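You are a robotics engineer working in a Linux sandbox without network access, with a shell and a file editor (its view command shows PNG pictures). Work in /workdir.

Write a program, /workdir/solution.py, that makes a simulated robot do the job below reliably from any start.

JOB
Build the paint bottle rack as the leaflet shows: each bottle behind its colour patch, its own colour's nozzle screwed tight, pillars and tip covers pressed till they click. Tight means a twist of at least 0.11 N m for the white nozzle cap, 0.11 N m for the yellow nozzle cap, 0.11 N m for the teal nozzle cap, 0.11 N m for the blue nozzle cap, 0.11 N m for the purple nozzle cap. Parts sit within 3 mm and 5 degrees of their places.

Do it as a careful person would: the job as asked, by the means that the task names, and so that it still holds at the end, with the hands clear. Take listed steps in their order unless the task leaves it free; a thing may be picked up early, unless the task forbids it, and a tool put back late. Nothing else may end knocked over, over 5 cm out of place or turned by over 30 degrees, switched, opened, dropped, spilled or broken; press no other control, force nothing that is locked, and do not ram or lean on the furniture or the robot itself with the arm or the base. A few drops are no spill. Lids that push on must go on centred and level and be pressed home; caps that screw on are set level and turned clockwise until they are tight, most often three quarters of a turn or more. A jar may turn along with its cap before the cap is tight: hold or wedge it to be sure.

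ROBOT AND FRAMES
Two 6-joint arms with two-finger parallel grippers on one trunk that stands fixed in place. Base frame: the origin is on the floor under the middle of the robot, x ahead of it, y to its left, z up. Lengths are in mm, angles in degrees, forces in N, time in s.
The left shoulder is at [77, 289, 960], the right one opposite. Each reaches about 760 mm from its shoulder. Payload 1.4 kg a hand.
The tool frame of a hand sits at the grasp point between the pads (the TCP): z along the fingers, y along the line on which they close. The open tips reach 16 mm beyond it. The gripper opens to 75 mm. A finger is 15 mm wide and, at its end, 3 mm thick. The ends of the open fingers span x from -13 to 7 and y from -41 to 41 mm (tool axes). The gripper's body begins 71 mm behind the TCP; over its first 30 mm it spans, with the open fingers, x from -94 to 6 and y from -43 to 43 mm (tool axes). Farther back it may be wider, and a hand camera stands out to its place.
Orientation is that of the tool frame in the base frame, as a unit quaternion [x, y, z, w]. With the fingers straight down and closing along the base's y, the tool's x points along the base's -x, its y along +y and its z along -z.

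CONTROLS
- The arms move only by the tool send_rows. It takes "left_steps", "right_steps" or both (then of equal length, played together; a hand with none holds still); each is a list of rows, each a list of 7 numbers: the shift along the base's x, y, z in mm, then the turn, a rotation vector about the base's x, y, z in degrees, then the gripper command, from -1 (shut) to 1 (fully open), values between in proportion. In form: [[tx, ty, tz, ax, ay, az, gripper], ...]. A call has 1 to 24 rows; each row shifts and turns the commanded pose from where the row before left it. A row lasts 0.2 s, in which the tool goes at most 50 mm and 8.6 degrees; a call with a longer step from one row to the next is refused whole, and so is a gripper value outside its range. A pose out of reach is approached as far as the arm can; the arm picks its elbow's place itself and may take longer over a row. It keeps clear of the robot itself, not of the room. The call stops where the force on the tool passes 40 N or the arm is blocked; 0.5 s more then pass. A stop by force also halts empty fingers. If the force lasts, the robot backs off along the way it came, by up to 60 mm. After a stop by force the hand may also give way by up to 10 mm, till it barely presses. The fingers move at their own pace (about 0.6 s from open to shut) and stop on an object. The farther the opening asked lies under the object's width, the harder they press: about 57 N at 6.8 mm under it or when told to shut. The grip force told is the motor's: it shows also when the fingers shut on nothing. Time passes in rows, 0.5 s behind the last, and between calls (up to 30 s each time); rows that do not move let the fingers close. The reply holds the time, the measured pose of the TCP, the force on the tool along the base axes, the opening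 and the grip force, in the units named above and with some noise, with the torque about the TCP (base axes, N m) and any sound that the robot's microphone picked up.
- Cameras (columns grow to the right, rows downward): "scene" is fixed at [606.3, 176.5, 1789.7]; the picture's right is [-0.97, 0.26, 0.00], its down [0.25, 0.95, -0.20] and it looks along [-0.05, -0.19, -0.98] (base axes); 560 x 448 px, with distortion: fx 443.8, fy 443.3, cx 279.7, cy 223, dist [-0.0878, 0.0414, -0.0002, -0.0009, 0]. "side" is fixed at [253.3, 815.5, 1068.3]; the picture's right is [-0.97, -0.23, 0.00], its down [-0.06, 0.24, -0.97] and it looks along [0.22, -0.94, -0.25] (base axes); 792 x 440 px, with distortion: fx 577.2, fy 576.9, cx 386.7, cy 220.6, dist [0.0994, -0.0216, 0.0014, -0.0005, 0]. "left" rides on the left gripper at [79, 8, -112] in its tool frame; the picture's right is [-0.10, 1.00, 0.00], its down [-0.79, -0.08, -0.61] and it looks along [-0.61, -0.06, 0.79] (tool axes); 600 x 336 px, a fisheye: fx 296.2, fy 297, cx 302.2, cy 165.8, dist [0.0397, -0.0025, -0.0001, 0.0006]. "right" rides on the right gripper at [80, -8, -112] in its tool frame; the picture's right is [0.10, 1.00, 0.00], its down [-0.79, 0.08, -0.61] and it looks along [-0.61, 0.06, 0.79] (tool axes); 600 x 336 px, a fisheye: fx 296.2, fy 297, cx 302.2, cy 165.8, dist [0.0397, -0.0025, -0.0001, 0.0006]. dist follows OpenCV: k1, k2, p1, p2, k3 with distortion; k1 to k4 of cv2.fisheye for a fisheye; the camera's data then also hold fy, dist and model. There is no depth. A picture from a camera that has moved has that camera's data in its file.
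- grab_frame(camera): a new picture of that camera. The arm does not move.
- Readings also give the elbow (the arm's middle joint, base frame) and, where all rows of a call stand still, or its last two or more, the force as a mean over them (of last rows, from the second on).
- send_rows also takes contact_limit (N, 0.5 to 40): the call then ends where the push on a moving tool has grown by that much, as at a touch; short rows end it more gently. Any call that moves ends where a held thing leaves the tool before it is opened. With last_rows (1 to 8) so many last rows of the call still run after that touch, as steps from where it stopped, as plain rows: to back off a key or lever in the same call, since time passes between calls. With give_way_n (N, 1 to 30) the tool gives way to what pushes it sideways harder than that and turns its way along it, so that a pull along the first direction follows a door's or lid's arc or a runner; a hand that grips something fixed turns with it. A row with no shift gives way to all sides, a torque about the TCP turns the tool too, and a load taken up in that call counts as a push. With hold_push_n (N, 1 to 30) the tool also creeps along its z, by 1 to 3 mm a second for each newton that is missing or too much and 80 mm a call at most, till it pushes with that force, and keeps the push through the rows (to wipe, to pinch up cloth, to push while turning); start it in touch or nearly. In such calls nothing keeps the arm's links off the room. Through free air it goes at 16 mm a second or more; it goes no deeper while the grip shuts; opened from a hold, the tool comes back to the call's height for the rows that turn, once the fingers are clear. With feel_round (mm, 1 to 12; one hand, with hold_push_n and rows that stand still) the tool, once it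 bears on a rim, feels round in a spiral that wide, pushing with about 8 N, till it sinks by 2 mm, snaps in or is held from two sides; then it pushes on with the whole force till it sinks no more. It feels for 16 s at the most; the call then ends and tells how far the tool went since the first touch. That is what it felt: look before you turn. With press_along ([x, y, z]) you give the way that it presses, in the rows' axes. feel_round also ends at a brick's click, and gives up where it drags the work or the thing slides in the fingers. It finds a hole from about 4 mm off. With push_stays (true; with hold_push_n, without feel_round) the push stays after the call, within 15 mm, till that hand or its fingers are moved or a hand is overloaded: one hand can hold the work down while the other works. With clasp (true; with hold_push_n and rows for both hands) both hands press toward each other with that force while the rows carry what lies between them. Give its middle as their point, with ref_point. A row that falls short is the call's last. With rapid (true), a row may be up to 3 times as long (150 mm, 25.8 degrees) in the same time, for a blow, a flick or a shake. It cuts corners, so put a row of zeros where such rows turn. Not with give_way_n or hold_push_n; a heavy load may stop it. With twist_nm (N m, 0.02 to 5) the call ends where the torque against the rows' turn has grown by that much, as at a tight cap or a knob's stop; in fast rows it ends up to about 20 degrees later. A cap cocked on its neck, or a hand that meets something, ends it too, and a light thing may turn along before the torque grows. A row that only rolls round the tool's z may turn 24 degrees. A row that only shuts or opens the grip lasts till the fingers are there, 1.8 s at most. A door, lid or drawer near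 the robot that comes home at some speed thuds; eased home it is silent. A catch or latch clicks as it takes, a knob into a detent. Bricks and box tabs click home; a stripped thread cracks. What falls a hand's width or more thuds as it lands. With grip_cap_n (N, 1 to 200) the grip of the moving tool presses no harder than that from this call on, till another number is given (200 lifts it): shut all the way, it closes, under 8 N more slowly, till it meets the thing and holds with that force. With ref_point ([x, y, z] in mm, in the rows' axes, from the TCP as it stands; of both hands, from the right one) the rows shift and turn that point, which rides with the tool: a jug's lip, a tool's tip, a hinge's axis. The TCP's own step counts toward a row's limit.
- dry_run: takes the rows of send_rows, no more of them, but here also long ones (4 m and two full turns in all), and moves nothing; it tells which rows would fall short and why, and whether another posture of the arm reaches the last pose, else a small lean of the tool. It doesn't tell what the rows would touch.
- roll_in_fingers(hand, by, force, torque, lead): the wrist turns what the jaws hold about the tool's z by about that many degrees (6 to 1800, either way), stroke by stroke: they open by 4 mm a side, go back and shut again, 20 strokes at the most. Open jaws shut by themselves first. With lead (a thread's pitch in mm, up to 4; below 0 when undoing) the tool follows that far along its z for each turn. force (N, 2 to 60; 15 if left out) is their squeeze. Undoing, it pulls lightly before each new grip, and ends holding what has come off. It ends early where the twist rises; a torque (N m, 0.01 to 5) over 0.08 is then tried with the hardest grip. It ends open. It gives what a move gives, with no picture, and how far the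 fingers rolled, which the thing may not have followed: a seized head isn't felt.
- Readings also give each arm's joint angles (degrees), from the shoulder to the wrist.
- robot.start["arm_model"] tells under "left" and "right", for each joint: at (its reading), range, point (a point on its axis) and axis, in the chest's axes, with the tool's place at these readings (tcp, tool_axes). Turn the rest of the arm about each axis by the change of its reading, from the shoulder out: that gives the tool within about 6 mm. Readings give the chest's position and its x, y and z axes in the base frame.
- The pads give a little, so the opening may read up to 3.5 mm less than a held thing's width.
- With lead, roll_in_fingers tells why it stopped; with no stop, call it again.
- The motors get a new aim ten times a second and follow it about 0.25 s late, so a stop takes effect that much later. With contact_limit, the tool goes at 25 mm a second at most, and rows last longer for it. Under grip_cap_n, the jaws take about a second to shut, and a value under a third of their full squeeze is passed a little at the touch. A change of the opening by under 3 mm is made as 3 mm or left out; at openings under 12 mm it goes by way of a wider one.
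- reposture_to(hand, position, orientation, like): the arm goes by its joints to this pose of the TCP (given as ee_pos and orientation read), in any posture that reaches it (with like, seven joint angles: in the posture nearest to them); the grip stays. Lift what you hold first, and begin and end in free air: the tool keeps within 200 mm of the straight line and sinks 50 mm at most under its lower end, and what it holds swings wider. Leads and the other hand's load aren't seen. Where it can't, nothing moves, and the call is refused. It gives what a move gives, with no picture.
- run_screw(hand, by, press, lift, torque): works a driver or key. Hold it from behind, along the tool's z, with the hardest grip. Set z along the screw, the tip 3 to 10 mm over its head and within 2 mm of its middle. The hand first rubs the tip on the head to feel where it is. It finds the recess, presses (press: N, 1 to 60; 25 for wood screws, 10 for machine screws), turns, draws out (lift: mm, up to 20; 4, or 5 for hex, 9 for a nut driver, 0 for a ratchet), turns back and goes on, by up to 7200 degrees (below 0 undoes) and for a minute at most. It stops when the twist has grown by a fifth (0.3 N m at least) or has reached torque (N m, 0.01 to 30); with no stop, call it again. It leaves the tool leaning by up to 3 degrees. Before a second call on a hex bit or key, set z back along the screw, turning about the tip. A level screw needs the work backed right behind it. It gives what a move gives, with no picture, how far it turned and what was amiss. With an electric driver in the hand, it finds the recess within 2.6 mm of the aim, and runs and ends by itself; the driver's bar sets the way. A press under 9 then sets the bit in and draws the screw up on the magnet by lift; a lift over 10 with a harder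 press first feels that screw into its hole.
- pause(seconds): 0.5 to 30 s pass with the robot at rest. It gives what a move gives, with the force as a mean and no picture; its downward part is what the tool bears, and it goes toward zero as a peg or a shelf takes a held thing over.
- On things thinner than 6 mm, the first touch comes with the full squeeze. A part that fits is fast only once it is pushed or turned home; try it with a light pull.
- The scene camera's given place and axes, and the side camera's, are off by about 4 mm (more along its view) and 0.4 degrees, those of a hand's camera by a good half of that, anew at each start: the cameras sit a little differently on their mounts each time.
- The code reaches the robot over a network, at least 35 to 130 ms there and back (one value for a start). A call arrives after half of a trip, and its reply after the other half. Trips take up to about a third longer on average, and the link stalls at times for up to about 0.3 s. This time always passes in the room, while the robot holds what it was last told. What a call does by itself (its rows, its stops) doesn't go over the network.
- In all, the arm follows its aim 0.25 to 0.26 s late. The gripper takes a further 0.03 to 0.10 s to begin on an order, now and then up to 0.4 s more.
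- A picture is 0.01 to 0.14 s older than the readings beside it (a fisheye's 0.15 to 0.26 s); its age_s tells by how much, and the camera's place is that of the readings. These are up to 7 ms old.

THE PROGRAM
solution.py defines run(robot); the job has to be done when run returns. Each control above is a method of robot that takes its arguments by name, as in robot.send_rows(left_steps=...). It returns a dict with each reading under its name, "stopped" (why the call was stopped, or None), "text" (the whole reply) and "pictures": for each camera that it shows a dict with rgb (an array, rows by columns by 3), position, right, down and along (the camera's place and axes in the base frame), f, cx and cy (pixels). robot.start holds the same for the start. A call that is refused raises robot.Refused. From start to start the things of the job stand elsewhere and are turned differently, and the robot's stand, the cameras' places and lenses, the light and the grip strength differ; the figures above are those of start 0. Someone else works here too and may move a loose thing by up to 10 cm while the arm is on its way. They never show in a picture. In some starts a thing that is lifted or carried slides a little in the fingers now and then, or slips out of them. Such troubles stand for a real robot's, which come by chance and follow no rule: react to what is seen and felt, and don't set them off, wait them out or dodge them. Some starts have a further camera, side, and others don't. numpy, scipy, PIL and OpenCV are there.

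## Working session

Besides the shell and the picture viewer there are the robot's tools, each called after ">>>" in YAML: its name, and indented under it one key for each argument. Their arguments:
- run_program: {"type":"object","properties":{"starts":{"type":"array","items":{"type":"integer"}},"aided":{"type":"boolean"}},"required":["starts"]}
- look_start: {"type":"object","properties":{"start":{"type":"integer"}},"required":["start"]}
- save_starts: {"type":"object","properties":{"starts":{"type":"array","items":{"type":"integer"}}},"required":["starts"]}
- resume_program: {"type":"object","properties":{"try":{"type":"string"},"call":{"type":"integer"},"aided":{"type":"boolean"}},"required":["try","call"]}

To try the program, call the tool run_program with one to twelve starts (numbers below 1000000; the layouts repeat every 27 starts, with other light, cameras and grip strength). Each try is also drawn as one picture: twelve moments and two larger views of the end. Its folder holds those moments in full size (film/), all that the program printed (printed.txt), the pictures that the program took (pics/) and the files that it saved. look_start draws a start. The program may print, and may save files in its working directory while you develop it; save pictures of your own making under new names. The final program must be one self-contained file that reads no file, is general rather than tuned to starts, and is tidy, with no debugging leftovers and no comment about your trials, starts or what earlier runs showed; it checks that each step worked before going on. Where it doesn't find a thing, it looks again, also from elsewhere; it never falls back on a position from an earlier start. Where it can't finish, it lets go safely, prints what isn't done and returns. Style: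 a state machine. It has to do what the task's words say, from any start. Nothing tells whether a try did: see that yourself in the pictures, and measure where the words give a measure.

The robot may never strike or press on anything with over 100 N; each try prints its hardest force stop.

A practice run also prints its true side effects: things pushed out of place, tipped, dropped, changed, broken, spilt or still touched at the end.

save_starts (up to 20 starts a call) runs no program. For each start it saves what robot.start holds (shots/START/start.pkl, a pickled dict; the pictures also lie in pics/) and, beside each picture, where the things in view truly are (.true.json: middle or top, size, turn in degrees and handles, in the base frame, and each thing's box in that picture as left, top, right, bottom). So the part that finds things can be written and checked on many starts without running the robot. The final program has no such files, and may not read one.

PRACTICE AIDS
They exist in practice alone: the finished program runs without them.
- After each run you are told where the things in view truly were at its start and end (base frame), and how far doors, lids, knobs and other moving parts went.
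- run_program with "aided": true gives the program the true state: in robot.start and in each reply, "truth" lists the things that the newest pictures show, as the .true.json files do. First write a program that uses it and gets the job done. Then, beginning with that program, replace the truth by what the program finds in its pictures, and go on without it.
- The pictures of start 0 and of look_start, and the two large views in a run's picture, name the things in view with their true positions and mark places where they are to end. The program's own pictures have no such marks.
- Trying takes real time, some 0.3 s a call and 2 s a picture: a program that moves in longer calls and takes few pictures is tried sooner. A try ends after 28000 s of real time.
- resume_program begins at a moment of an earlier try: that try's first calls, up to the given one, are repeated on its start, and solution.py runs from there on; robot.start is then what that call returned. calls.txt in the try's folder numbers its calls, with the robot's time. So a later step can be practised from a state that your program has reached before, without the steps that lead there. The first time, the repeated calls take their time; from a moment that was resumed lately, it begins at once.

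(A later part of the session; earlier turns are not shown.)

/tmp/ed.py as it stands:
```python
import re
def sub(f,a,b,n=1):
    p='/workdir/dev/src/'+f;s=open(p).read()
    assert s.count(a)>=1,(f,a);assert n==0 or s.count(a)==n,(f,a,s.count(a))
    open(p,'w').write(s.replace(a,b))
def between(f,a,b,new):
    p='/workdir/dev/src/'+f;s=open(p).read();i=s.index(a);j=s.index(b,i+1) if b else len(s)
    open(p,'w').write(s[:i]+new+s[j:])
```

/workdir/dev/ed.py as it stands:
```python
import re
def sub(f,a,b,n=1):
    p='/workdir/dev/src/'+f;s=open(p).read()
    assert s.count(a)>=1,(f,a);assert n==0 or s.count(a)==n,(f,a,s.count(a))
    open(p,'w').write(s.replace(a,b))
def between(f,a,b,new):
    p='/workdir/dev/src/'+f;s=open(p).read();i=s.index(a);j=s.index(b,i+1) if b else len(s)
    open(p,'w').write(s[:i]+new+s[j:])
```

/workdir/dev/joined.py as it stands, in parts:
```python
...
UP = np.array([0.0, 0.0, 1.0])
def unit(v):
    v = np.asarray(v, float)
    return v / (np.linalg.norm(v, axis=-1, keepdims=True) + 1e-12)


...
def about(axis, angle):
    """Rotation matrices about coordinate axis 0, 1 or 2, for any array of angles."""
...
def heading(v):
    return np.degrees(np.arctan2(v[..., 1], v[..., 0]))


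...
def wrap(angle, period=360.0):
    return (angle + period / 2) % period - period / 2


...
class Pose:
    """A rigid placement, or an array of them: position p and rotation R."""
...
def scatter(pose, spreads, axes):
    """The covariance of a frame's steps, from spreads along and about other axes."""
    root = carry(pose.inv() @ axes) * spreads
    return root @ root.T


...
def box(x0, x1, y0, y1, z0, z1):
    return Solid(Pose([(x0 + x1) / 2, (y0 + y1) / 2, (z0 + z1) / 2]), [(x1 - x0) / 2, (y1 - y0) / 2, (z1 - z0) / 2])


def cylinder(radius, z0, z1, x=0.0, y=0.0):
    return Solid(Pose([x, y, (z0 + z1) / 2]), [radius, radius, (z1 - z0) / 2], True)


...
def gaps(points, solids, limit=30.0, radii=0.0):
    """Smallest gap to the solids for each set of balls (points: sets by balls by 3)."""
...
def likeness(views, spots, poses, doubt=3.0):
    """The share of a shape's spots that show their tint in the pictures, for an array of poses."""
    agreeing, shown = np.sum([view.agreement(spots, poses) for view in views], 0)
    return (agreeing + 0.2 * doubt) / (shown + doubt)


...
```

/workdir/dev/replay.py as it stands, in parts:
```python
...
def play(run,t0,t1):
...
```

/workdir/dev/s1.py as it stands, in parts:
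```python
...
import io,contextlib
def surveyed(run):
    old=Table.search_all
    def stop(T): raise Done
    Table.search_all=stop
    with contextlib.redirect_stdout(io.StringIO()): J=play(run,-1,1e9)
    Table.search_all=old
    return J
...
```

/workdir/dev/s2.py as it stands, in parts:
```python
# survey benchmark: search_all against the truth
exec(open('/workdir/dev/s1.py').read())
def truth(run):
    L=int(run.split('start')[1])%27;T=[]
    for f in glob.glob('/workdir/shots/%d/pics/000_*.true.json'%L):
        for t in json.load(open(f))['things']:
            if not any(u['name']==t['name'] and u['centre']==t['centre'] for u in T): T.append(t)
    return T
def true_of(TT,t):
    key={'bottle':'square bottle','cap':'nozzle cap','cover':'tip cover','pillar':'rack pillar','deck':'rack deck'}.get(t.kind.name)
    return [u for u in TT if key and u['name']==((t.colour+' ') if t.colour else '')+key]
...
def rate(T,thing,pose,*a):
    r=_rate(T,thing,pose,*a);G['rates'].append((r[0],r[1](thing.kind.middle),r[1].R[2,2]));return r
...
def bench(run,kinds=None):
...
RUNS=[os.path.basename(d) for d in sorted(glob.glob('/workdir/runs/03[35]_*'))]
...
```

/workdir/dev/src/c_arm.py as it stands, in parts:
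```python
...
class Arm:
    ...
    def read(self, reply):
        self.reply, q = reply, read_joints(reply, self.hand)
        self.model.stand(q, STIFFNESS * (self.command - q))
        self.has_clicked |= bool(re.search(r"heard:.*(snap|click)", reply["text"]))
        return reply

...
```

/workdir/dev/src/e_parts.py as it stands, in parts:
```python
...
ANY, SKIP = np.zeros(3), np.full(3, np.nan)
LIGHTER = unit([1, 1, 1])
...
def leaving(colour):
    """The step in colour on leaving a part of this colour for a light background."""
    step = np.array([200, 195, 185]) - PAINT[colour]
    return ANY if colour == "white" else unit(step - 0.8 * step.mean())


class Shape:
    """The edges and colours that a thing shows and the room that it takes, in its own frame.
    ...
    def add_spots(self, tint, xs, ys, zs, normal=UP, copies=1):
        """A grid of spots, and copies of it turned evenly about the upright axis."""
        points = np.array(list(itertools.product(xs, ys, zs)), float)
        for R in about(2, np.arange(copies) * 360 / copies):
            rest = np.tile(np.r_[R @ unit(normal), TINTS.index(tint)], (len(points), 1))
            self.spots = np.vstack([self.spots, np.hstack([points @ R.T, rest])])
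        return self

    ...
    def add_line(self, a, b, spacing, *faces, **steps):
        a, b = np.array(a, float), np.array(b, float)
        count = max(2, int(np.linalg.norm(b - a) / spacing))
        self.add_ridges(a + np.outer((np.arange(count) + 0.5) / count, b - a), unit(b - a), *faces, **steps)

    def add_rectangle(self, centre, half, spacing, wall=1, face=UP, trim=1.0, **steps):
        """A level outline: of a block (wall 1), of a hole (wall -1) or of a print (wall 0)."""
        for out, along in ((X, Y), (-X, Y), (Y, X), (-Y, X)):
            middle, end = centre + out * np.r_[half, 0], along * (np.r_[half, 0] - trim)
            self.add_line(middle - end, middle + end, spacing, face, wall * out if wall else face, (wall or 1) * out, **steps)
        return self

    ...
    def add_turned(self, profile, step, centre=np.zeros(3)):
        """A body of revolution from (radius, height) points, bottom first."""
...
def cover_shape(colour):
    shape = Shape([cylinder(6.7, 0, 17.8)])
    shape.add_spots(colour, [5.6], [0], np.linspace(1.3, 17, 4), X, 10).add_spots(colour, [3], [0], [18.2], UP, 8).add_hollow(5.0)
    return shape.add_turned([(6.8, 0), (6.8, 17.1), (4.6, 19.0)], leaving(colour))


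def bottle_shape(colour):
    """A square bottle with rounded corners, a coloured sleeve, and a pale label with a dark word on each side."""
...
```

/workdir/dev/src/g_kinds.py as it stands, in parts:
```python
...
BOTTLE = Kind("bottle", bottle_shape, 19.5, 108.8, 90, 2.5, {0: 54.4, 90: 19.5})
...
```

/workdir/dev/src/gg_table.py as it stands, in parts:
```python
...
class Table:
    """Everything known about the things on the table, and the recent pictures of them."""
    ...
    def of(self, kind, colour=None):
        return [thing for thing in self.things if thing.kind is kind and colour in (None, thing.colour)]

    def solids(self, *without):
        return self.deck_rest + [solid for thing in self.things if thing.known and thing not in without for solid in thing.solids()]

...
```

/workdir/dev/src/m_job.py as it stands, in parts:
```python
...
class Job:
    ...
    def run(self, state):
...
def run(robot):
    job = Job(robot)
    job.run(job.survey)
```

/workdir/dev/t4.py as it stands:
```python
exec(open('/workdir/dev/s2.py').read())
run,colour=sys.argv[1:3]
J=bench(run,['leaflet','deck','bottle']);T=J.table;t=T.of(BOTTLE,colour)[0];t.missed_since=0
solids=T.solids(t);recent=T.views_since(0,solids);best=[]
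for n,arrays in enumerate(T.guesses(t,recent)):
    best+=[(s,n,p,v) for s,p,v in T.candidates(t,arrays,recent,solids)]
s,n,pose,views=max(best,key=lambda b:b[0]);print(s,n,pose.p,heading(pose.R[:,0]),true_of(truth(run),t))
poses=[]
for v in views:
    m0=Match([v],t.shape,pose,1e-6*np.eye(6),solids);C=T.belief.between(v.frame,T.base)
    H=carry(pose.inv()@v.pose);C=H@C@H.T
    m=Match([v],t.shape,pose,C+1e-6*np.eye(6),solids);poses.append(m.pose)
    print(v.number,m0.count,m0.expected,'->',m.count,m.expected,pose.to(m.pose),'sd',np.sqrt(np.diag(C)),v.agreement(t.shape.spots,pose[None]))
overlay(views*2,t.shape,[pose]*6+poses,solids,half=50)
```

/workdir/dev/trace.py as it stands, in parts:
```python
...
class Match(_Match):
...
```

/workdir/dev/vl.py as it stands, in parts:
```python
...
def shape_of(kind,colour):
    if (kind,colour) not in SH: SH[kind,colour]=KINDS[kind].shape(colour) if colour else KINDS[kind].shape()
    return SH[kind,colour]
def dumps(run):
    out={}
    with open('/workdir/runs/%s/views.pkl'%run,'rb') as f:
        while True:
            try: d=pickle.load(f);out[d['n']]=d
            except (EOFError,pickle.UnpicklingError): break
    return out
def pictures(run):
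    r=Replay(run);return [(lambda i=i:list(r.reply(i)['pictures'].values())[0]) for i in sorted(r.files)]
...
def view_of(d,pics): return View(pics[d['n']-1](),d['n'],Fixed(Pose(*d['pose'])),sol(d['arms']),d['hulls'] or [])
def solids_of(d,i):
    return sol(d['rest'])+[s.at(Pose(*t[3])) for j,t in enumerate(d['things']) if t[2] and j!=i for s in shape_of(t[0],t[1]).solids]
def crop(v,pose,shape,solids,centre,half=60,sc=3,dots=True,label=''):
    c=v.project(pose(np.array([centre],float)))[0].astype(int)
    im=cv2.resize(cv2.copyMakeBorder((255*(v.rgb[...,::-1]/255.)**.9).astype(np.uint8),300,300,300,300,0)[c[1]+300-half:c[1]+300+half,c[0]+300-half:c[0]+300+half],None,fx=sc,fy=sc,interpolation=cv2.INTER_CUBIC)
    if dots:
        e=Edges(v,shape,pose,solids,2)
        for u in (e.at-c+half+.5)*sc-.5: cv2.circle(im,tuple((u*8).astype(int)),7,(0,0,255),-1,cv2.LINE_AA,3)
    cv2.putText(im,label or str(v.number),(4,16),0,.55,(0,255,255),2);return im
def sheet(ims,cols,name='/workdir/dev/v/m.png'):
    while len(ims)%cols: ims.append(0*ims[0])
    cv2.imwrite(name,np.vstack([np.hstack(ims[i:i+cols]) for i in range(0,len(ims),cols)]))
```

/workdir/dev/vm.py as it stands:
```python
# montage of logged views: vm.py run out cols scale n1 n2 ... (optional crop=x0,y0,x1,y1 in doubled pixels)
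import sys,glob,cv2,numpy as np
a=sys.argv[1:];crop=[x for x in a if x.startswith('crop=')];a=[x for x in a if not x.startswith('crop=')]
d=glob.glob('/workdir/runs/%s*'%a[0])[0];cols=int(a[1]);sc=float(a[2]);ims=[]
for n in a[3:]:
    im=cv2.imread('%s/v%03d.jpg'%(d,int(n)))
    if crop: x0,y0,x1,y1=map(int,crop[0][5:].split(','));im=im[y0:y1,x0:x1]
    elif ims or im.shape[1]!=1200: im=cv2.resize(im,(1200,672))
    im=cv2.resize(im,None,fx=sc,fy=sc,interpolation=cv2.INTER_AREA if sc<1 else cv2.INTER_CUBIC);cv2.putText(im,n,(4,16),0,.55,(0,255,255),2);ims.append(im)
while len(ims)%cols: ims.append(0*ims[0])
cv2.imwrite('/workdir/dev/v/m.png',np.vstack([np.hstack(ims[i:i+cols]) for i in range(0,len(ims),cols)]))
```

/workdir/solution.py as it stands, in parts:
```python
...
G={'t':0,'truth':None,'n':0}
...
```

View /workdir/dev/v/m.png

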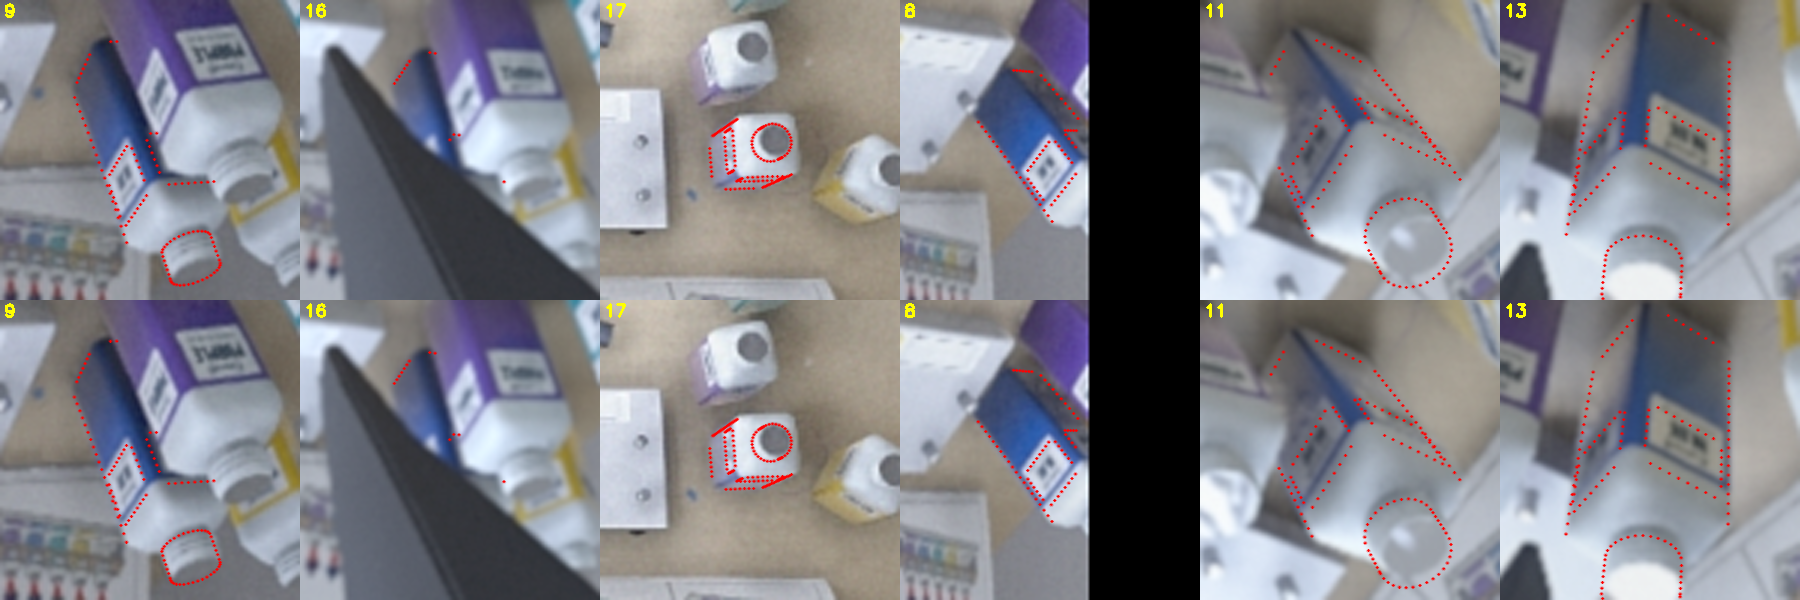

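```bash
cd /workdir; python dev/vm.py 033_start63 2 0.75 11 13 14 15
```

```text
(no output)
```

View /workdir/dev/v/m.png

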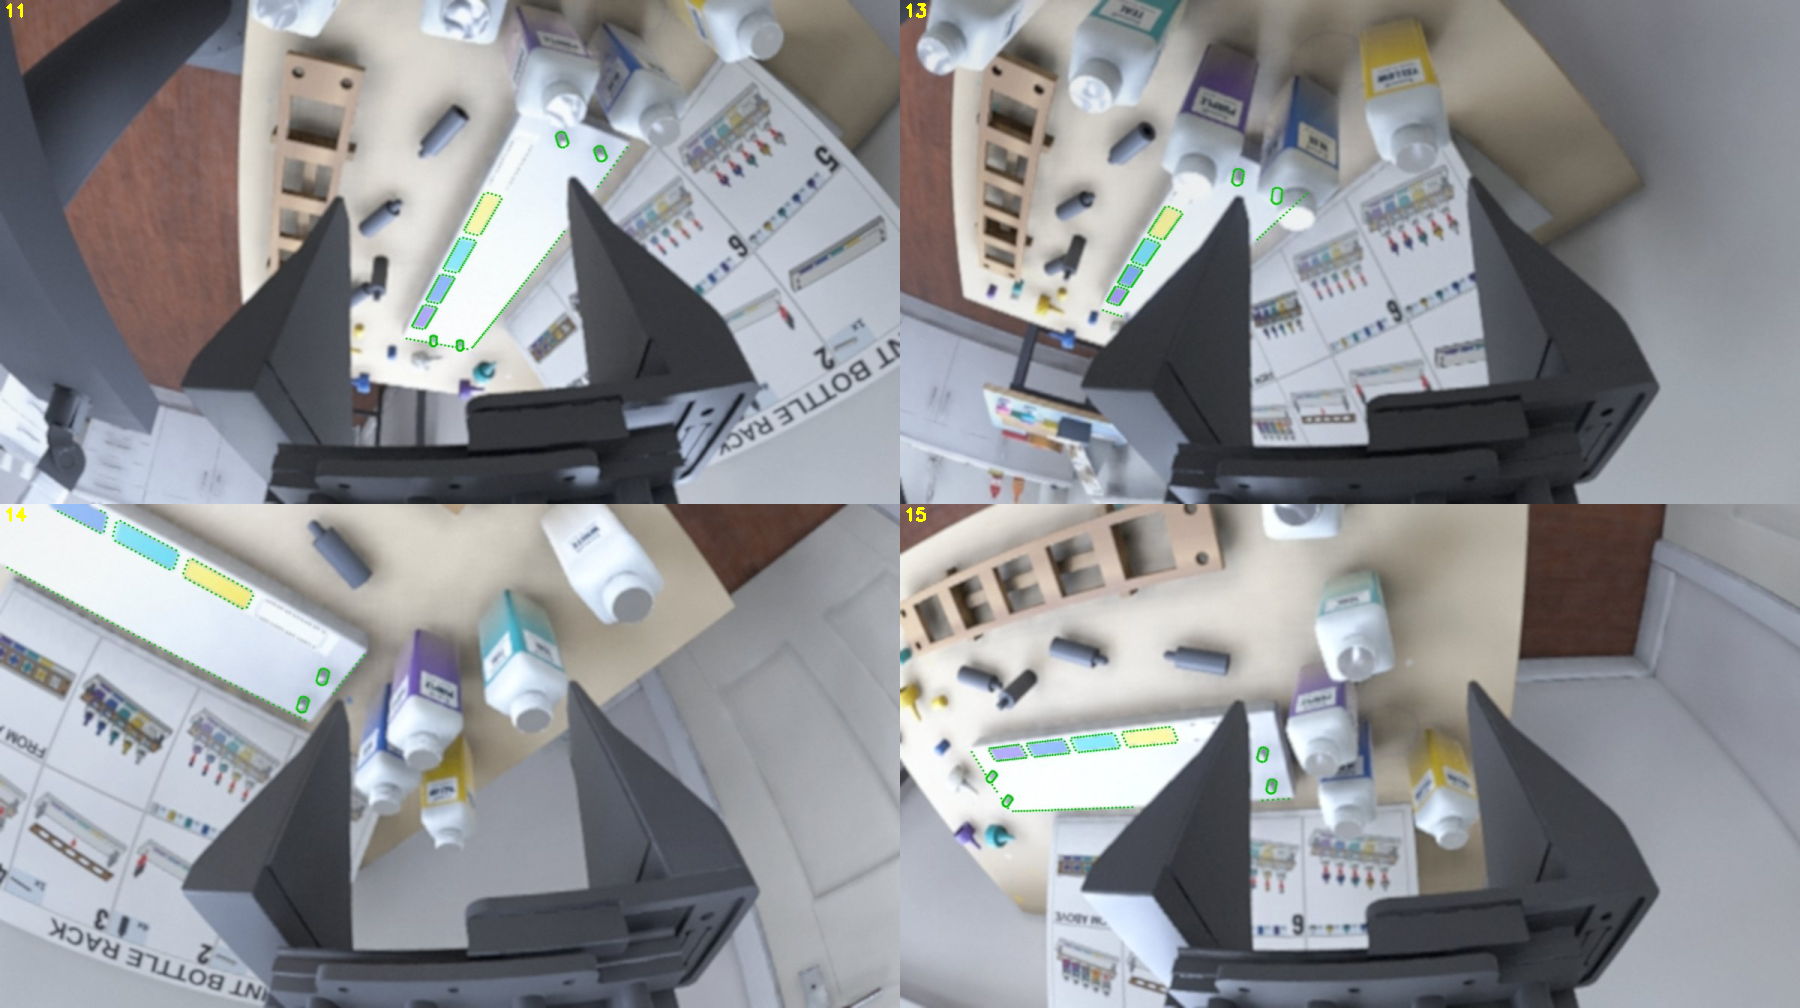

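```bash
cd /workdir; python - <<'E'
exec(open('/workdir/dev/ed.py').read())
between('gg_table.py','    def rate(','    def likelier_way','''    def rate(self, thing, pose, spread, views, solids):
        """Match a part closely near a resting pose; tells how well it fits, and where. The pictures may disagree a little."""
        kind, shape = thing.kind, thing.shape
        match = Match(views, shape, pose, scatter(pose, spread * kind.sliding, Pose(pose(kind.middle))), solids)
        pose, count, expected = match.pose, match.count, match.expected
        if thing is not self.deck and gaps(pose(shape.solids[0].pose.p)[None, None], solids)[0] < 0.7 * min(kind.radius, 8):
            return 0.0, pose
        if kind.period and match.support > 0.3:
            singles = [Match([view], shape, pose, np.diag([2, 2, 2, 0.1, 0.1, 0.1]), solids) for view in views]
            count, expected = np.sum([(single.count, single.expected) for single in singles], 0)
        return count / (expected + 12) + 0.3 * (likeness(views, shape.spots, pose[None])[0] - 0.65) - 0.08 * (pose.R[2, 2] < -0.3), pose

''')
E
export OMP_NUM_THREADS=1 KINDS=leaflet,deck,bottle; (python dev/s2.py 83 84 91 92 96 97 98 99 55 58 > /tmp/o1 2>&1 &) ;  python dev/s2.py 63 86 88 89 94 60 66 68 77 80; sleep 20; cat /tmp/o1
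```

```text
033_start60 L6 15s lea 0.89/0.00 | dec 0.87/0.00 | pbot 0.69/0.40 | bbot 0.82/0.05 | tbot 0.83/0.19 | ybot 0.87/0.05 | wbot 0.86/0.12
033_start63 L9 23s lea 0.88/0.00 | dec 0.83/0.00 | pbot 0.71/0.20 | bbot 0.66/0.08 | tbot 0.82/0.06 | ybot 0.75/0.19 | wbot 0.80/0.28
033_start66 L12 18s lea 0.96/0.00 | dec 0.77/0.00 | pbot 0.72/0.18 | bbot 0.74/0.23 | tbot 0.84/0.14 | ybot 0.79/0.08 | wbot 0.78/0.14!yaw7
033_start68 L14 5s lea 0.90/0.00 | dec 0.93/0.00 | pbot 0.00/0.43!MISS | bbot 0.00/0.17!MISS | tbot 0.81/0.30 | ybot 0.75/0.34 | wbot 0.76/0.50!yaw4
033_start77 L23 6s lea 0.58/0.00 | dec 0.96/0.00 | pbot 0.80/0.75 | bbot 0.00/0.19!MISS | tbot 0.57/0.61!WRONG | ybot 0.81/0.37 | wbot 0.84/0.18!yaw7
033_start80 L26 23s lea 0.89/0.00 | dec 0.88/0.00 | pbot 0.83/0.40 | bbot 0.77/0.65 | tbot 0.77/0.28 | ybot 0.76/0.17 | wbot 0.79/0.51
035_start86 L5 18s lea 0.92/0.00 | dec 0.79/0.00 | pbot 0.73/0.18 | bbot 0.77/0.22 | tbot 0.80/0.08 | ybot 0.88/0.14 | wbot 0.81/0.30!yaw4
035_start88 L7 26s lea 0.88/0.00 | dec 0.81/0.00 | pbot 0.63/0.17 | bbot 0.79/0.08 | tbot 0.79/0.14 | ybot 0.72/0.10 | wbot 0.80/0.50!yaw8
035_start89 L8 26s lea 0.88/0.00 | dec 0.88/0.00 | pbot 0.72/0.08 | bbot 0.72/0.24 | tbot 0.78/0.29 | ybot 0.70/0.20 | wbot 0.85/0.00!yaw5
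035_start94 L13 22s lea 0.90/0.00 | dec 0.88/0.00 | pbot 0.71/0.45 | bbot 0.84/0.00 | tbot 0.87/0.12 | ybot 0.75/0.47 | wbot 0.64/0.51!yaw5
033_start55 L1 3s lea 0.88/0.00 | dec 0.85/0.00 | pbot 0.00/0.98!WRONG | bbot 0.00/0.87!WRONG | tbot 0.00/0.82!WRONG | ybot 0.00/0.85!WRONG | wbot 0.00/0.87!WRONG
033_start58 L4 29s lea 0.93/0.00 | dec 0.81/0.00 | pbot 0.74/0.22 | bbot 0.77/0.21 | tbot 0.80/0.17 | ybot 0.76/0.07 | wbot 0.83/0.12
035_start83 L2 18s lea 0.89/0.00 | dec 0.82/0.00 | pbot 0.69/0.12 | bbot 0.77/0.12 | tbot 0.75/0.34 | ybot 0.86/0.05 | wbot 0.89/0.45!yaw-4
035_start84 L3 19s lea 0.90/0.00 | dec 0.90/0.00 | pbot 0.85/0.08 | bbot 0.84/0.08 | tbot 0.75/0.30!yaw-4 | ybot 0.83/0.04 | wbot 0.86/0.14!yaw5
035_start91 L10 15s lea 0.78/0.00 | dec 0.83/0.00 | pbot 0.73/0.34 | bbot 0.85/0.12 | tbot 0.82/0.06 | ybot 0.81/0.15 | wbot 0.82/0.13
035_start92 L11 22s lea 0.93/0.00 | dec 0.75/0.00 | pbot 0.74/0.11 | bbot 0.85/0.11 | tbot 0.73/0.42 | ybot 0.83/0.13 | wbot 0.73/0.66
035_start96 L15 17s lea 0.90/0.00 | dec 0.83/0.00 | pbot 0.86/0.18 | bbot 0.78/0.27 | tbot 0.86/0.40 | ybot 0.80/0.02 | wbot 0.87/0.14
035_start97 L16 25s lea 0.95/0.00 | dec 0.89/0.00 | pbot 0.70/0.19 | bbot 0.74/0.18 | tbot 0.71/0.24 | ybot 0.76/0.22 | wbot 0.83/0.15!yaw5
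035_start98 L17 16s lea 0.96/0.00 | dec 0.86/0.00 | pbot 0.81/0.07 | bbot 0.85/0.20 | tbot 0.85/0.08 | ybot 0.78/0.17 | wbot 0.89/0.00
035_start99 L18 20s lea 0.92/0.00 | dec 0.81/0.00 | pbot 0.79/0.14 | bbot 0.68/0.24 | tbot 0.69/0.28 | ybot 0.87/0.11 | wbot 0.86/0.12!yaw6
```

```bash
cd /workdir; python - <<'E'
s=open('dev/s1.py').read()
s=s.replace("def surveyed(run):\n","""def surveyed(run):
    h=open('/workdir/dev/old/src_%s/h_plans.py'%run[:3]).read();exec(h[h.index('def paced'):h.index('def pose_costs')],globals())
""").replace("with contextlib.redirect_stdout(io.StringIO()): J=play(run,-1,1e9)","with contextlib.redirect_stdout(io.StringIO()) as o: J=play(run,-1,1e9)\n    if 'DIVERGED' in o.getvalue(): print('DIVERGED',J.table.view_count)")
open('dev/s1.py','w').write(s)
E
export OMP_NUM_THREADS=1 KINDS=leaflet,deck,bottle; (python dev/s2.py 55 68 > /tmp/o1 2>&1 &) ;  python dev/s2.py 77 80; sleep 5; cat /tmp/o1; grep "search.*bottle" runs/033_start55/log.txt | head
```

```text
033_start77 L23 21s lea 0.88/0.00 | dec 0.89/0.00 | pbot 0.79/0.32 | bbot 0.76/0.25 | tbot 0.72/0.27 | ybot 0.79/0.02 | wbot 0.84/0.11
033_start80 L26 26s lea 0.89/0.00 | dec 0.88/0.00 | pbot 0.83/0.40 | bbot 0.77/0.65 | tbot 0.77/0.28 | ybot 0.76/0.17 | wbot 0.79/0.51
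033_start55 L1 15s lea 0.83/0.00 | dec 0.87/0.00 | pbot 0.89/0.13 | bbot 0.86/0.16 | tbot 0.78/0.08 | ybot 0.85/0.13 | wbot 0.87/0.44
033_start68 L14 19s lea 0.93/0.00 | dec 0.81/0.00 | pbot 0.85/0.08 | bbot 0.79/0.06 | tbot 0.80/0.14 | ybot 0.81/0.08 | wbot 0.81/0.18!yaw6
  120    search purple bottle True (array([443., 397., 774.]), np.float64(1.0)) 4.1s
  120    search blue bottle False  4.0s
  120    search teal bottle False  3.8s
  120    search yellow bottle True (array([355., 337., 774.]), np.float64(1.0)) 1.1s
  120    search white bottle True (array([265., 295., 774.]), np.float64(1.0)) 1.9s
  120    search blue bottle True (array([560., 352., 774.]), np.float64(1.0)) 4.5s
  120    search teal bottle True (array([283., 367., 774.]), np.float64(1.0)) 4.4s
  755    search teal bottle True (array([284., 369., 774.]), np.float64(1.0)) 1.4s
  764    search teal bottle True (array([288., 368., 774.]), np.float64(1.0)) 0.4s
```

```bash
cd /workdir; cat > dev/t5.py <<'E'
exec(open('/workdir/dev/s2.py').read())
for run in [r for r in RUNS if r.split('start')[1] in sys.argv[1:]]:
    _s=Table.search;LOG=[]
    def s2(T,t,least=.5):
        r=_s(T,t,least);LOG.append((str(t),least,r,[(round(float(a),2),b.round().tolist(),round(float(c))) for a,b,c in sorted(G['rates'],key=lambda r:-r[0])[:4]]));return r
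    Table.search=s2;J=bench(run,['leaflet','deck','bottle']);Table.search=_s;TT=truth(run)
    print('   ',[(np.round(t.centre-u['centre'])[:2].tolist(),round(float(wrap(heading(t.pose.R[:,0])-u['yaw'],90)))) for t in J.table.of(BOTTLE)+[J.table.deck] for u in true_of(TT,t)[:1]])
    for l in LOG[2:]:
        if l[3] and any(a>.48 and np.linalg.norm(np.subtract(b,l[3][0][1]))>12 for a,b,c in l[3]): print('      ',l)
E
export OMP_NUM_THREADS=1; (python dev/t5.py 80 92 66 > /tmp/o1 2>&1 &) ;  python dev/t5.py 88 94 99; sleep 12; cat /tmp/o1
```

```text
035_start88 L7 30s lea 0.88/0.00 | dec 0.81/0.00 | pbot 0.63/0.17 | bbot 0.79/0.08 | tbot 0.79/0.14 | ybot 0.72/0.10 | wbot 0.80/0.50!yaw8
    [([1.0, 3.0], 0), ([-1.0, 4.0], -1), ([1.0, 3.0], 1), ([1.0, 4.0], 2), ([1.0, 4.0], 8), ([1.0, 4.0], 1)]
       ('white bottle', 0.68, np.True_, [(0.8, [418.0, 194.0, 774.0], 1), (0.79, [418.0, 194.0, 774.0], 1), (0.77, [418.0, 193.0, 774.0], 1), (0.5, [802.0, -260.0, 739.0], 0)])
035_start94 L13 24s lea 0.90/0.00 | dec 0.88/0.00 | pbot 0.71/0.45 | bbot 0.84/0.00 | tbot 0.87/0.12 | ybot 0.75/0.47 | wbot 0.64/0.51!yaw5
    [([-10.0, -2.0], -1), ([-11.0, 0.0], 1), ([-9.0, -2.0], -1), ([-11.0, -1.0], 1), ([-10.0, -2.0], 5), ([-9.0, -1.0], 0)]
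035_start99 L18 22s lea 0.92/0.00 | dec 0.81/0.00 | pbot 0.79/0.14 | bbot 0.68/0.24 | tbot 0.69/0.28 | ybot 0.87/0.11 | wbot 0.86/0.12!yaw6
    [([-0.0, -3.0], 0), ([-1.0, -4.0], -2), ([-0.0, -3.0], 0), ([0.0, -4.0], -3), ([1.0, -3.0], 6), ([-1.0, -2.0], 0)]
033_start66 L12 22s lea 0.96/0.00 | dec 0.77/0.00 | pbot 0.72/0.18 | bbot 0.74/0.23 | tbot 0.84/0.14 | ybot 0.79/0.08 | wbot 0.78/0.14!yaw7
    [([3.0, -2.0], 0), ([2.0, 2.0], -1), ([4.0, -1.0], -2), ([4.0, 1.0], 1), ([4.0, -1.0], 7), ([4.0, -1.0], 0)]
033_start80 L26 26s lea 0.89/0.00 | dec 0.88/0.00 | pbot 0.83/0.40 | bbot 0.77/0.65 | tbot 0.77/0.28 | ybot 0.76/0.17 | wbot 0.79/0.51
    [([-9.0, -4.0], 2), ([-10.0, -1.0], 2), ([-9.0, -3.0], 2), ([-8.0, -2.0], -1), ([-7.0, -1.0], 2), ([-7.0, -3.0], 0)]
       ('white bottle', 0.68, np.True_, [(0.79, [349.0, 296.0, 774.0], 1), (0.79, [349.0, 296.0, 774.0], 1), (0.69, [350.0, 296.0, 774.0], 1), (0.51, [845.0, 277.0, 739.0], 0)])
035_start92 L11 26s lea 0.93/0.00 | dec 0.75/0.00 | pbot 0.74/0.11 | bbot 0.85/0.11 | tbot 0.73/0.42 | ybot 0.83/0.13 | wbot 0.73/0.66
    [([7.0, -1.0], 0), ([6.0, -2.0], -2), ([8.0, -2.0], -3), ([8.0, -2.0], -2), ([7.0, -0.0], -2), ([8.0, -1.0], 0)]
```

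```bash
cd /workdir; python - <<'E'
exec(open('/workdir/dev/ed.py').read())
between('e_parts.py','def bottle_shape','def leaflet_shape','''def bottle_shape(colour):
    """A square bottle with rounded corners, a coloured sleeve, and a pale label with a dark word on each side."""
    half, rounding, shoulder = 18.9, 4.9, 86
    shape = Shape([box(-17.7, 17.7, -17.7, 17.7, 0, shoulder + 3), cylinder(11.1, shoulder, 108.7)])
    word = [(-7, 67.5, 7, 67.5, 0), (-7, 60.3, 7, 60.3, 180), (-8.8, 61, -8.8, 67, 90), (8.8, 61, 8.8, 67, -90)]
    sleeve = [(-13, 78.4, 13, 78.4, 0), (-12, 53.2, 12, 53.2, 0), (-13.7, 55, -13.7, 74, -90), (13.7, 55, 13.7, 74, 90)]
    prints, spacing, step = (word, 1.8, LIGHTER) if colour == "white" else (sleeve, 3, leaving(colour))
    for R in about(2, np.arange(0, 360, 90)):
        a, b = R.T[:2]
        corner = (half - rounding) * (a + b)
        shape.add_line(corner + 3 * UP, corner + shoulder * UP, 4, a, b, b - a, rounding=rounding, outline=ANY)
        for y0, z0, y1, z1, way in prints:
            shape.add_line(R @ [half, y0, z0], R @ [half, y1, z1], spacing, a, a, R @ about(0, way) @ UP, crease=step)
    shape.add_rectangle(4 * UP, [half - 3.6] * 2, 3, face=-UP, trim=4, rounding=3.6, outline=ANY)
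    shape.add_spots("pale" if colour == "white" else colour, [19], [-12, 0, 12], [18, 33, 47], X, 4)
    shape.add_spots("pale", [18], [-13, 0, 13], [87], [1, 0, 1], 4)
    return shape.add_turned([(11.1, 96.2), (11.1, 108.7)], ANY)


''')
E
cat > dev/t6.py <<'E'
exec(open('/workdir/dev/vl.py').read())
# undersides of caps and covers that face the camera
ims=[]
for kind in ('cover','cap'):
  C=[]
  for run in ('033_start55','033_start58','033_start60','033_start66','033_start68','033_start77'):
    D=dumps(run);pics=pictures(run);L=[]
    for d in D.values():
        for i,t in enumerate(d['things']):
            if t[0]==kind and t[5]:
                pose=Pose(*t[3]);s=d['pose'][0]-pose.p;c=-unit(s)@pose.R[:,2]
                if c>.3: L.append((c/np.linalg.norm(s),d['n'],i))
    for w,n,i in sorted(L)[::-1][:5:2]: C.append((w,run,D[n],i,pics))
  for w,run,d,i,pics in sorted(C,key=lambda c:-c[0])[:12]:
    t=d['things'][i];v=view_of(d,pics);h=20 if kind=='cover' else 40
    ims.append(crop(v,Pose(*t[3]),shape_of(t[0],t[1]),solids_of(d,i),[0,0,4],h,140//h*1.0 if kind=='cover' else 3.5,label='%s %d'%(run[-2:],d['n'])))
sheet(ims,6)
E
export OMP_NUM_THREADS=1; (python dev/t5.py 88 66 99 94 > /tmp/o1 2>&1 &) ; python dev/t6.py; sleep 100; cat /tmp/o1
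```

```text
033_start66 L12 23s lea 0.96/0.00 | dec 0.77/0.00 | pbot 0.72/0.18 | bbot 0.74/0.23 | tbot 0.83/0.18 | ybot 0.79/0.08 | wbot 0.76/0.45!yaw10
    [([3.0, -2.0], 0), ([2.0, 2.0], -1), ([4.0, -1.0], -2), ([4.0, 1.0], 1), ([4.0, -1.0], 10), ([4.0, -1.0], 0)]
035_start88 L7 28s lea 0.88/0.00 | dec 0.81/0.00 | pbot 0.63/0.17 | bbot 0.79/0.08 | tbot 0.78/0.15 | ybot 0.72/0.11 | wbot 0.76/0.62!yaw6
    [([1.0, 3.0], 0), ([-1.0, 4.0], 0), ([1.0, 2.0], 1), ([1.0, 4.0], 1), ([1.0, 4.0], 6), ([1.0, 4.0], 1)]
       ('white bottle', 0.68, np.True_, [(0.76, [418.0, 194.0, 774.0], 1), (0.75, [418.0, 194.0, 774.0], 1), (0.68, [419.0, 193.0, 774.0], 1), (0.62, [483.0, 189.0, 774.0], 1)])
035_start94 L13 23s lea 0.90/0.00 | dec 0.88/0.00 | pbot 0.71/0.45 | bbot 0.84/0.00 | tbot 0.87/0.12 | ybot 0.75/0.47 | wbot 0.63/0.54
```

View /workdir/dev/v/m.png

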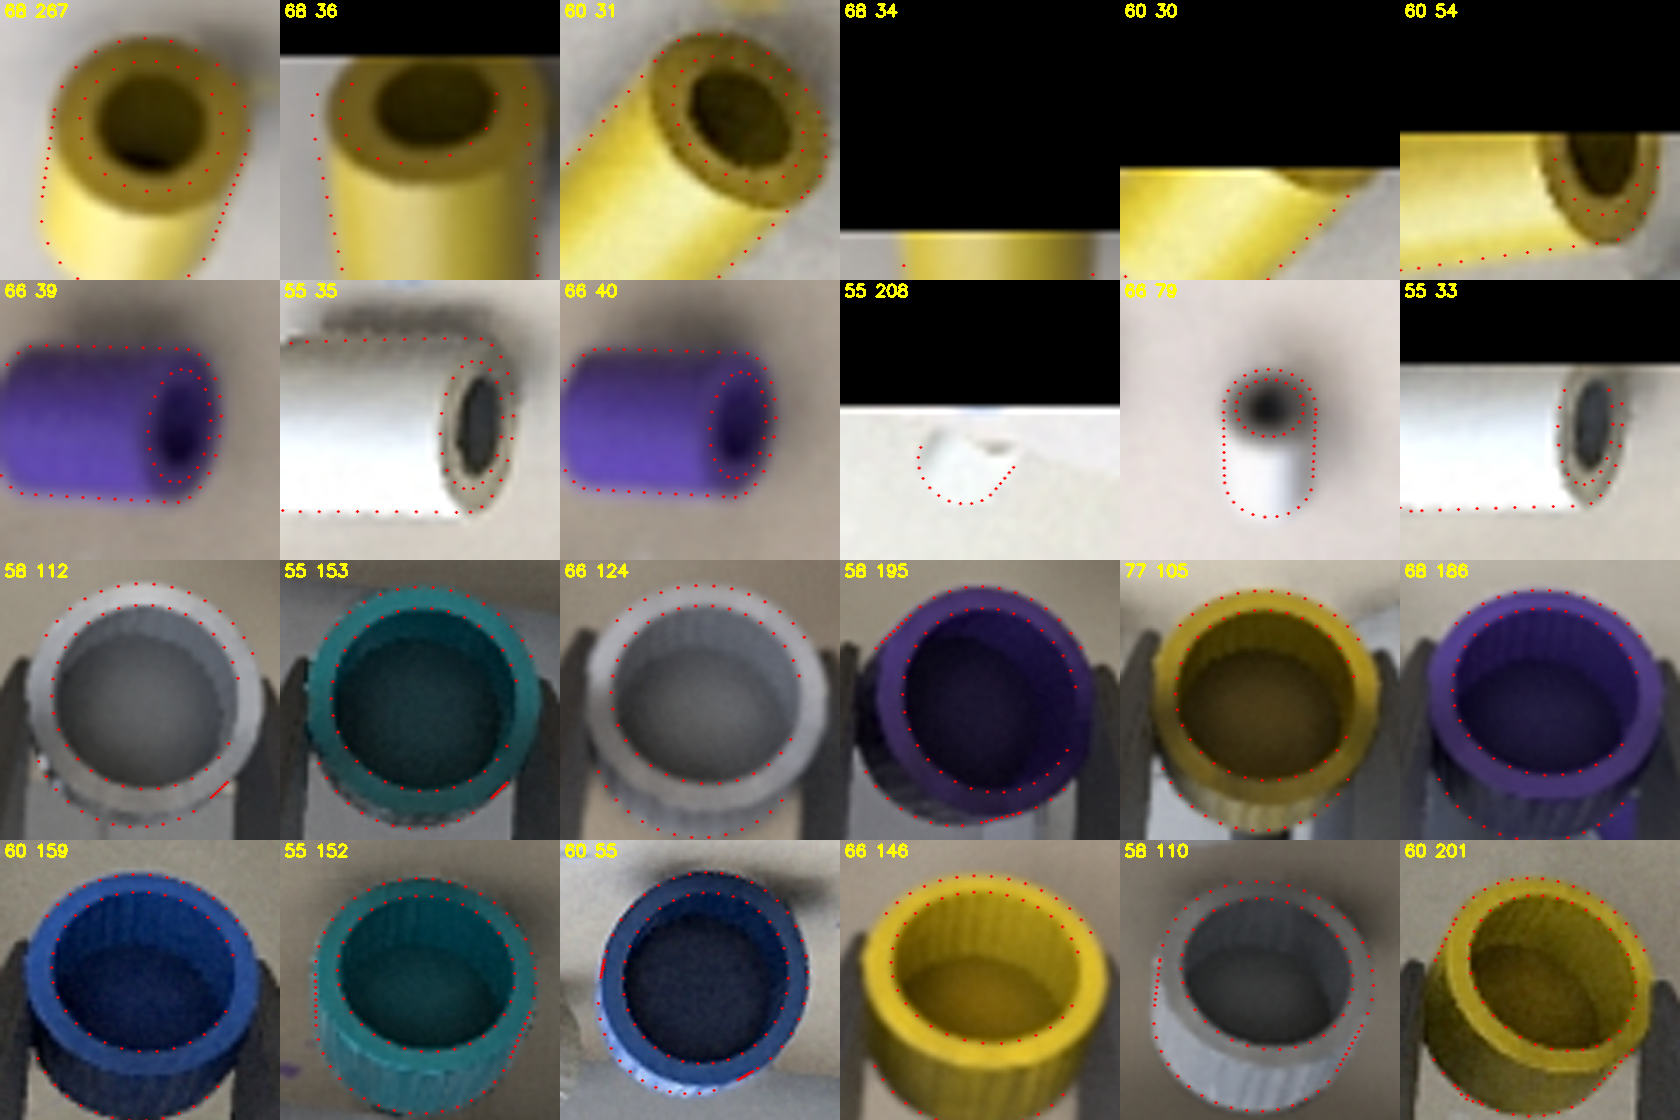

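```bash
cd /workdir; sed -i 's/add_hollow(5.0)/add_hollow(3.75)/' dev/src/e_parts.py; cat /tmp/o1 | tail -3; OMP_NUM_THREADS=1 python dev/t4.py 033_start66 white
```

```text
    [([-10.0, -2.0], -1), ([-12.0, 0.0], 1), ([-9.0, -2.0], -1), ([-11.0, -2.0], 1), ([-10.0, -1.0], 2), ([-9.0, -1.0], 0)]
035_start99 L18 21s lea 0.92/0.00 | dec 0.81/0.00 | pbot 0.79/0.13 | bbot 0.68/0.24 | tbot 0.69/0.28 | ybot 0.87/0.11 | wbot 0.84/0.08
    [([-0.0, -3.0], 0), ([-1.0, -4.0], -2), ([-0.0, -3.0], 0), ([0.0, -4.0], -3), ([0.0, -3.0], 3), ([-1.0, -2.0], 0)]
033_start66 L12 21s lea 0.96/0.00 | dec 0.77/0.00 | pbot 0.72/0.18 | bbot 0.74/0.23 | tbot 0.83/0.18 | ybot 0.79/0.08 | wbot 0.76/0.45!yaw10
0.7527300622510282 5 [306.6 185.4 720. ] 14.426618335301614 [{'name': 'white square bottle', 'centre': [303.0, 186.0, 774.0], 'size': [40.0, 40.0, 109.0], 'yaw': -79.0, 'tilt': 0, 'foot_top_z': [720.0, 829.0], 'box': [283, 178, 311, 232]}]
1 95 138 -> 93 138 [ 0.1 -0.   0.1  0.   0.  -0. ] sd [0.5 0.4 0.5 0.1 0.1 0.1] (array([14.8], dtype=float32), array([22.], dtype=float32))
2 97 138 -> 98 138 [-0.1 -0.   0.2  0.   0.   0. ] sd [0.5 0.4 0.5 0.1 0.1 0.1] (array([18.8], dtype=float32), array([21.], dtype=float32))
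15 24 57 -> 36 59 [ 0.5  0.7 -0.3 -0.1 -0.1 -0.1] sd [0.5 0.4 0.5 0.1 0.1 0.1] (array([6.4], dtype=float32), array([7.], dtype=float32))
16 102 138 -> 112 138 [-0.   0.1  0.3  0.   0.1 -0. ] sd [0.5 0.3 0.5 0.1 0.1 0.1] (array([20.3], dtype=float32), array([24.], dtype=float32))
4 96 138 -> 97 138 [-0.  -0.1  0.   0.   0.   0. ] sd [0.5 0.4 0.4 0.1 0.1 0.1] (array([13.8], dtype=float32), array([17.], dtype=float32))
14 97 136 -> 95 136 [-0.3 -0.3  0.1  0.   0.   0.1] sd [0.5 0.3 0.5 0.1 0.1 0.1] (array([16.9], dtype=float32), array([28.], dtype=float32))
```

View /workdir/dev/v/m.png

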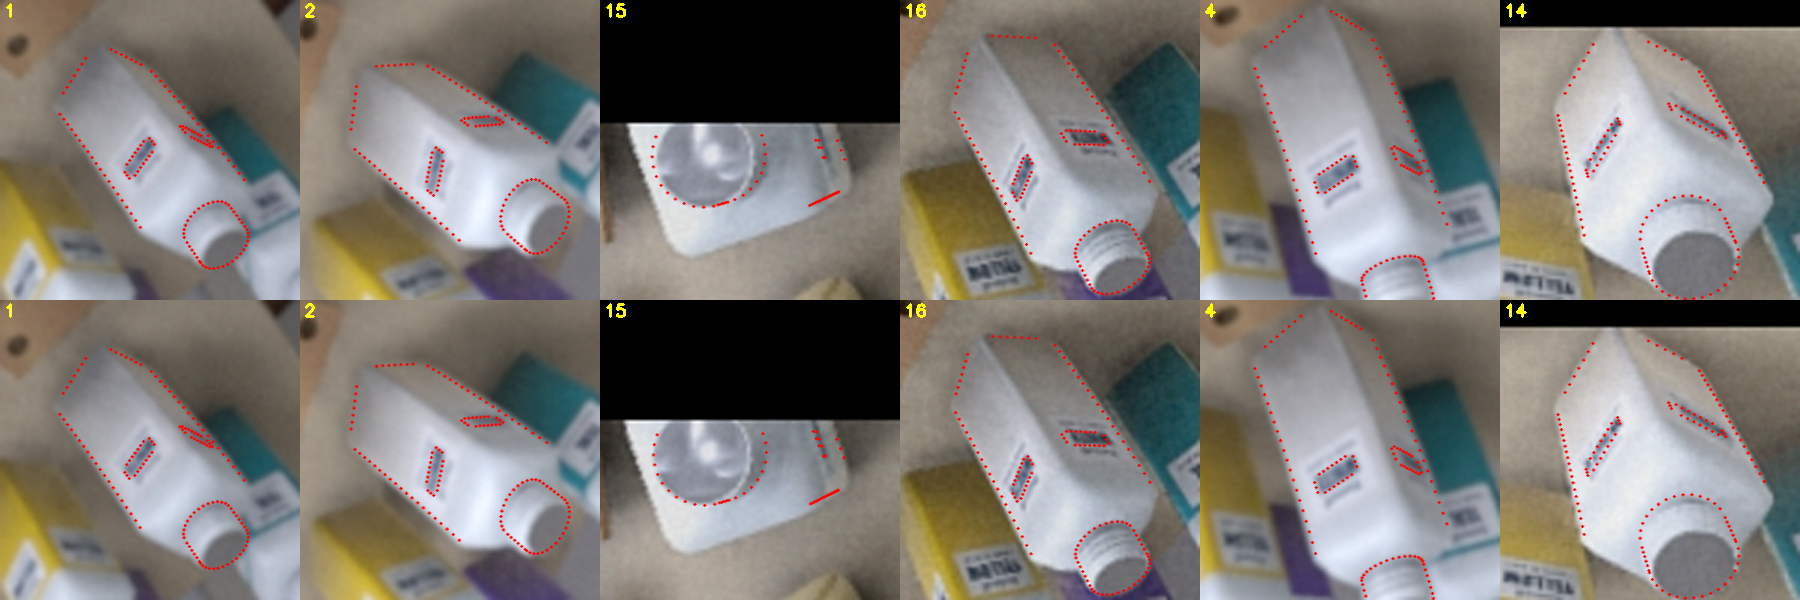

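```bash
cd /workdir; grep -n "ground" dev/src/*.py; grep -n "TROUBLE\|nowhere\|FIND" runs/033_start*/log.txt | grep -v start63 | head -60
```

```text
dev/src/e_parts.py:17:    """The step in colour on leaving a part of this colour for a light background."""
dev/src/f_sight.py:70:        ground = np.median(light[warmth >= np.percentile(warmth, 40)], 0)
dev/src/f_sight.py:71:        red, green, blue = cv2.split(logs - ground)
dev/src/gg_table.py:23:        self.deck_rest, self.ground = [], []
dev/src/gg_table.py:36:        if not self.ground:
dev/src/gg_table.py:44:        hull = cv2.convexHull(np.float32(self.ground))
dev/src/j_hands.py:110:        table.ground = [thing.centre[:2] for thing in table.things if thing.known]
dev/src/m_job.py:157:        if not self.table.ground:
runs/033_start55/log.txt:294:  751 TROUBLE at see_load:184 < lift:178 < take:100
runs/033_start55/log.txt:300:  755 FIND teal bottle cpu 125 
runs/033_start58/log.txt:678: 1781 TROUBLE at take:98
runs/033_start60/log.txt:463: 1100 TROUBLE at take:98
runs/033_start60/log.txt:468: 1102 FIND yellow cap cpu 131 
runs/033_start68/log.txt:955: 2432 TROUBLE at take:98
runs/033_start68/log.txt:964: 2453 TROUBLE at take:98
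runs/033_start68/log.txt:973: 2474 TROUBLE at take:98
runs/033_start68/log.txt:982: 2495 TROUBLE at take:98
runs/033_start68/log.txt:991: 2515 TROUBLE at take:98
runs/033_start68/log.txt:1015: 2588 TROUBLE at take:98
runs/033_start77/log.txt:516: 1315 TROUBLE at rows:55 < drive:74 < follow:116 < travel:33 < set_down:197 < set_down:106
runs/033_start77/log.txt:522: 1318 FIND purple cap cpu 177 
runs/033_start77/log.txt:893: 2334 TROUBLE at take:98
runs/033_start80/log.txt:301:  741 TROUBLE at see_load:184 < lift:178 < take:100
runs/033_start80/log.txt:307:  745 FIND yellow bottle cpu 136 
runs/033_start80/log.txt:485: 1182 TROUBLE at take:98
runs/033_start80/log.txt:578: 1400 TROUBLE at rows:55 < drive:74 < follow:116 < travel:33 < approach:149 < take:95
runs/033_start80/log.txt:587: 1413 TROUBLE at rows:55 < drive:74 < follow:116 < rise:147 < withdraw:224 < recover:151
runs/033_start80/log.txt:596: 1427 TROUBLE at rows:55 < drive:74 < follow:116 < rise:147 < withdraw:224 < recover:151
runs/033_start80/log.txt:605: 1441 TROUBLE at rows:55 < drive:74 < follow:116 < rise:147 < withdraw:224 < recover:151
runs/033_start80/log.txt:614: 1454 TROUBLE at rows:55 < drive:74 < follow:116 < rise:147 < withdraw:224 < recover:151
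runs/033_start80/log.txt:623: 1467 TROUBLE at rows:55 < drive:74 < follow:116 < rise:147 < withdraw:224 < recover:151
runs/033_start80/log.txt:632: 1480 TROUBLE at rows:55 < drive:74 < follow:116 < rise:147 < withdraw:224 < recover:151
runs/033_start80/log.txt:641: 1494 TROUBLE at rows:55 < drive:74 < follow:116 < rise:147 < withdraw:224 < recover:151
runs/033_start80/log.txt:650: 1508 TROUBLE at rows:55 < drive:74 < follow:116 < rise:147 < withdraw:224 < recover:151
runs/033_start80/log.txt:659: 1522 TROUBLE at rows:55 < drive:74 < follow:116 < rise:147 < withdraw:224 < recover:151
runs/033_start80/log.txt:668: 1535 TROUBLE at rows:55 < drive:74 < follow:116 < rise:147 < withdraw:224 < recover:151
```

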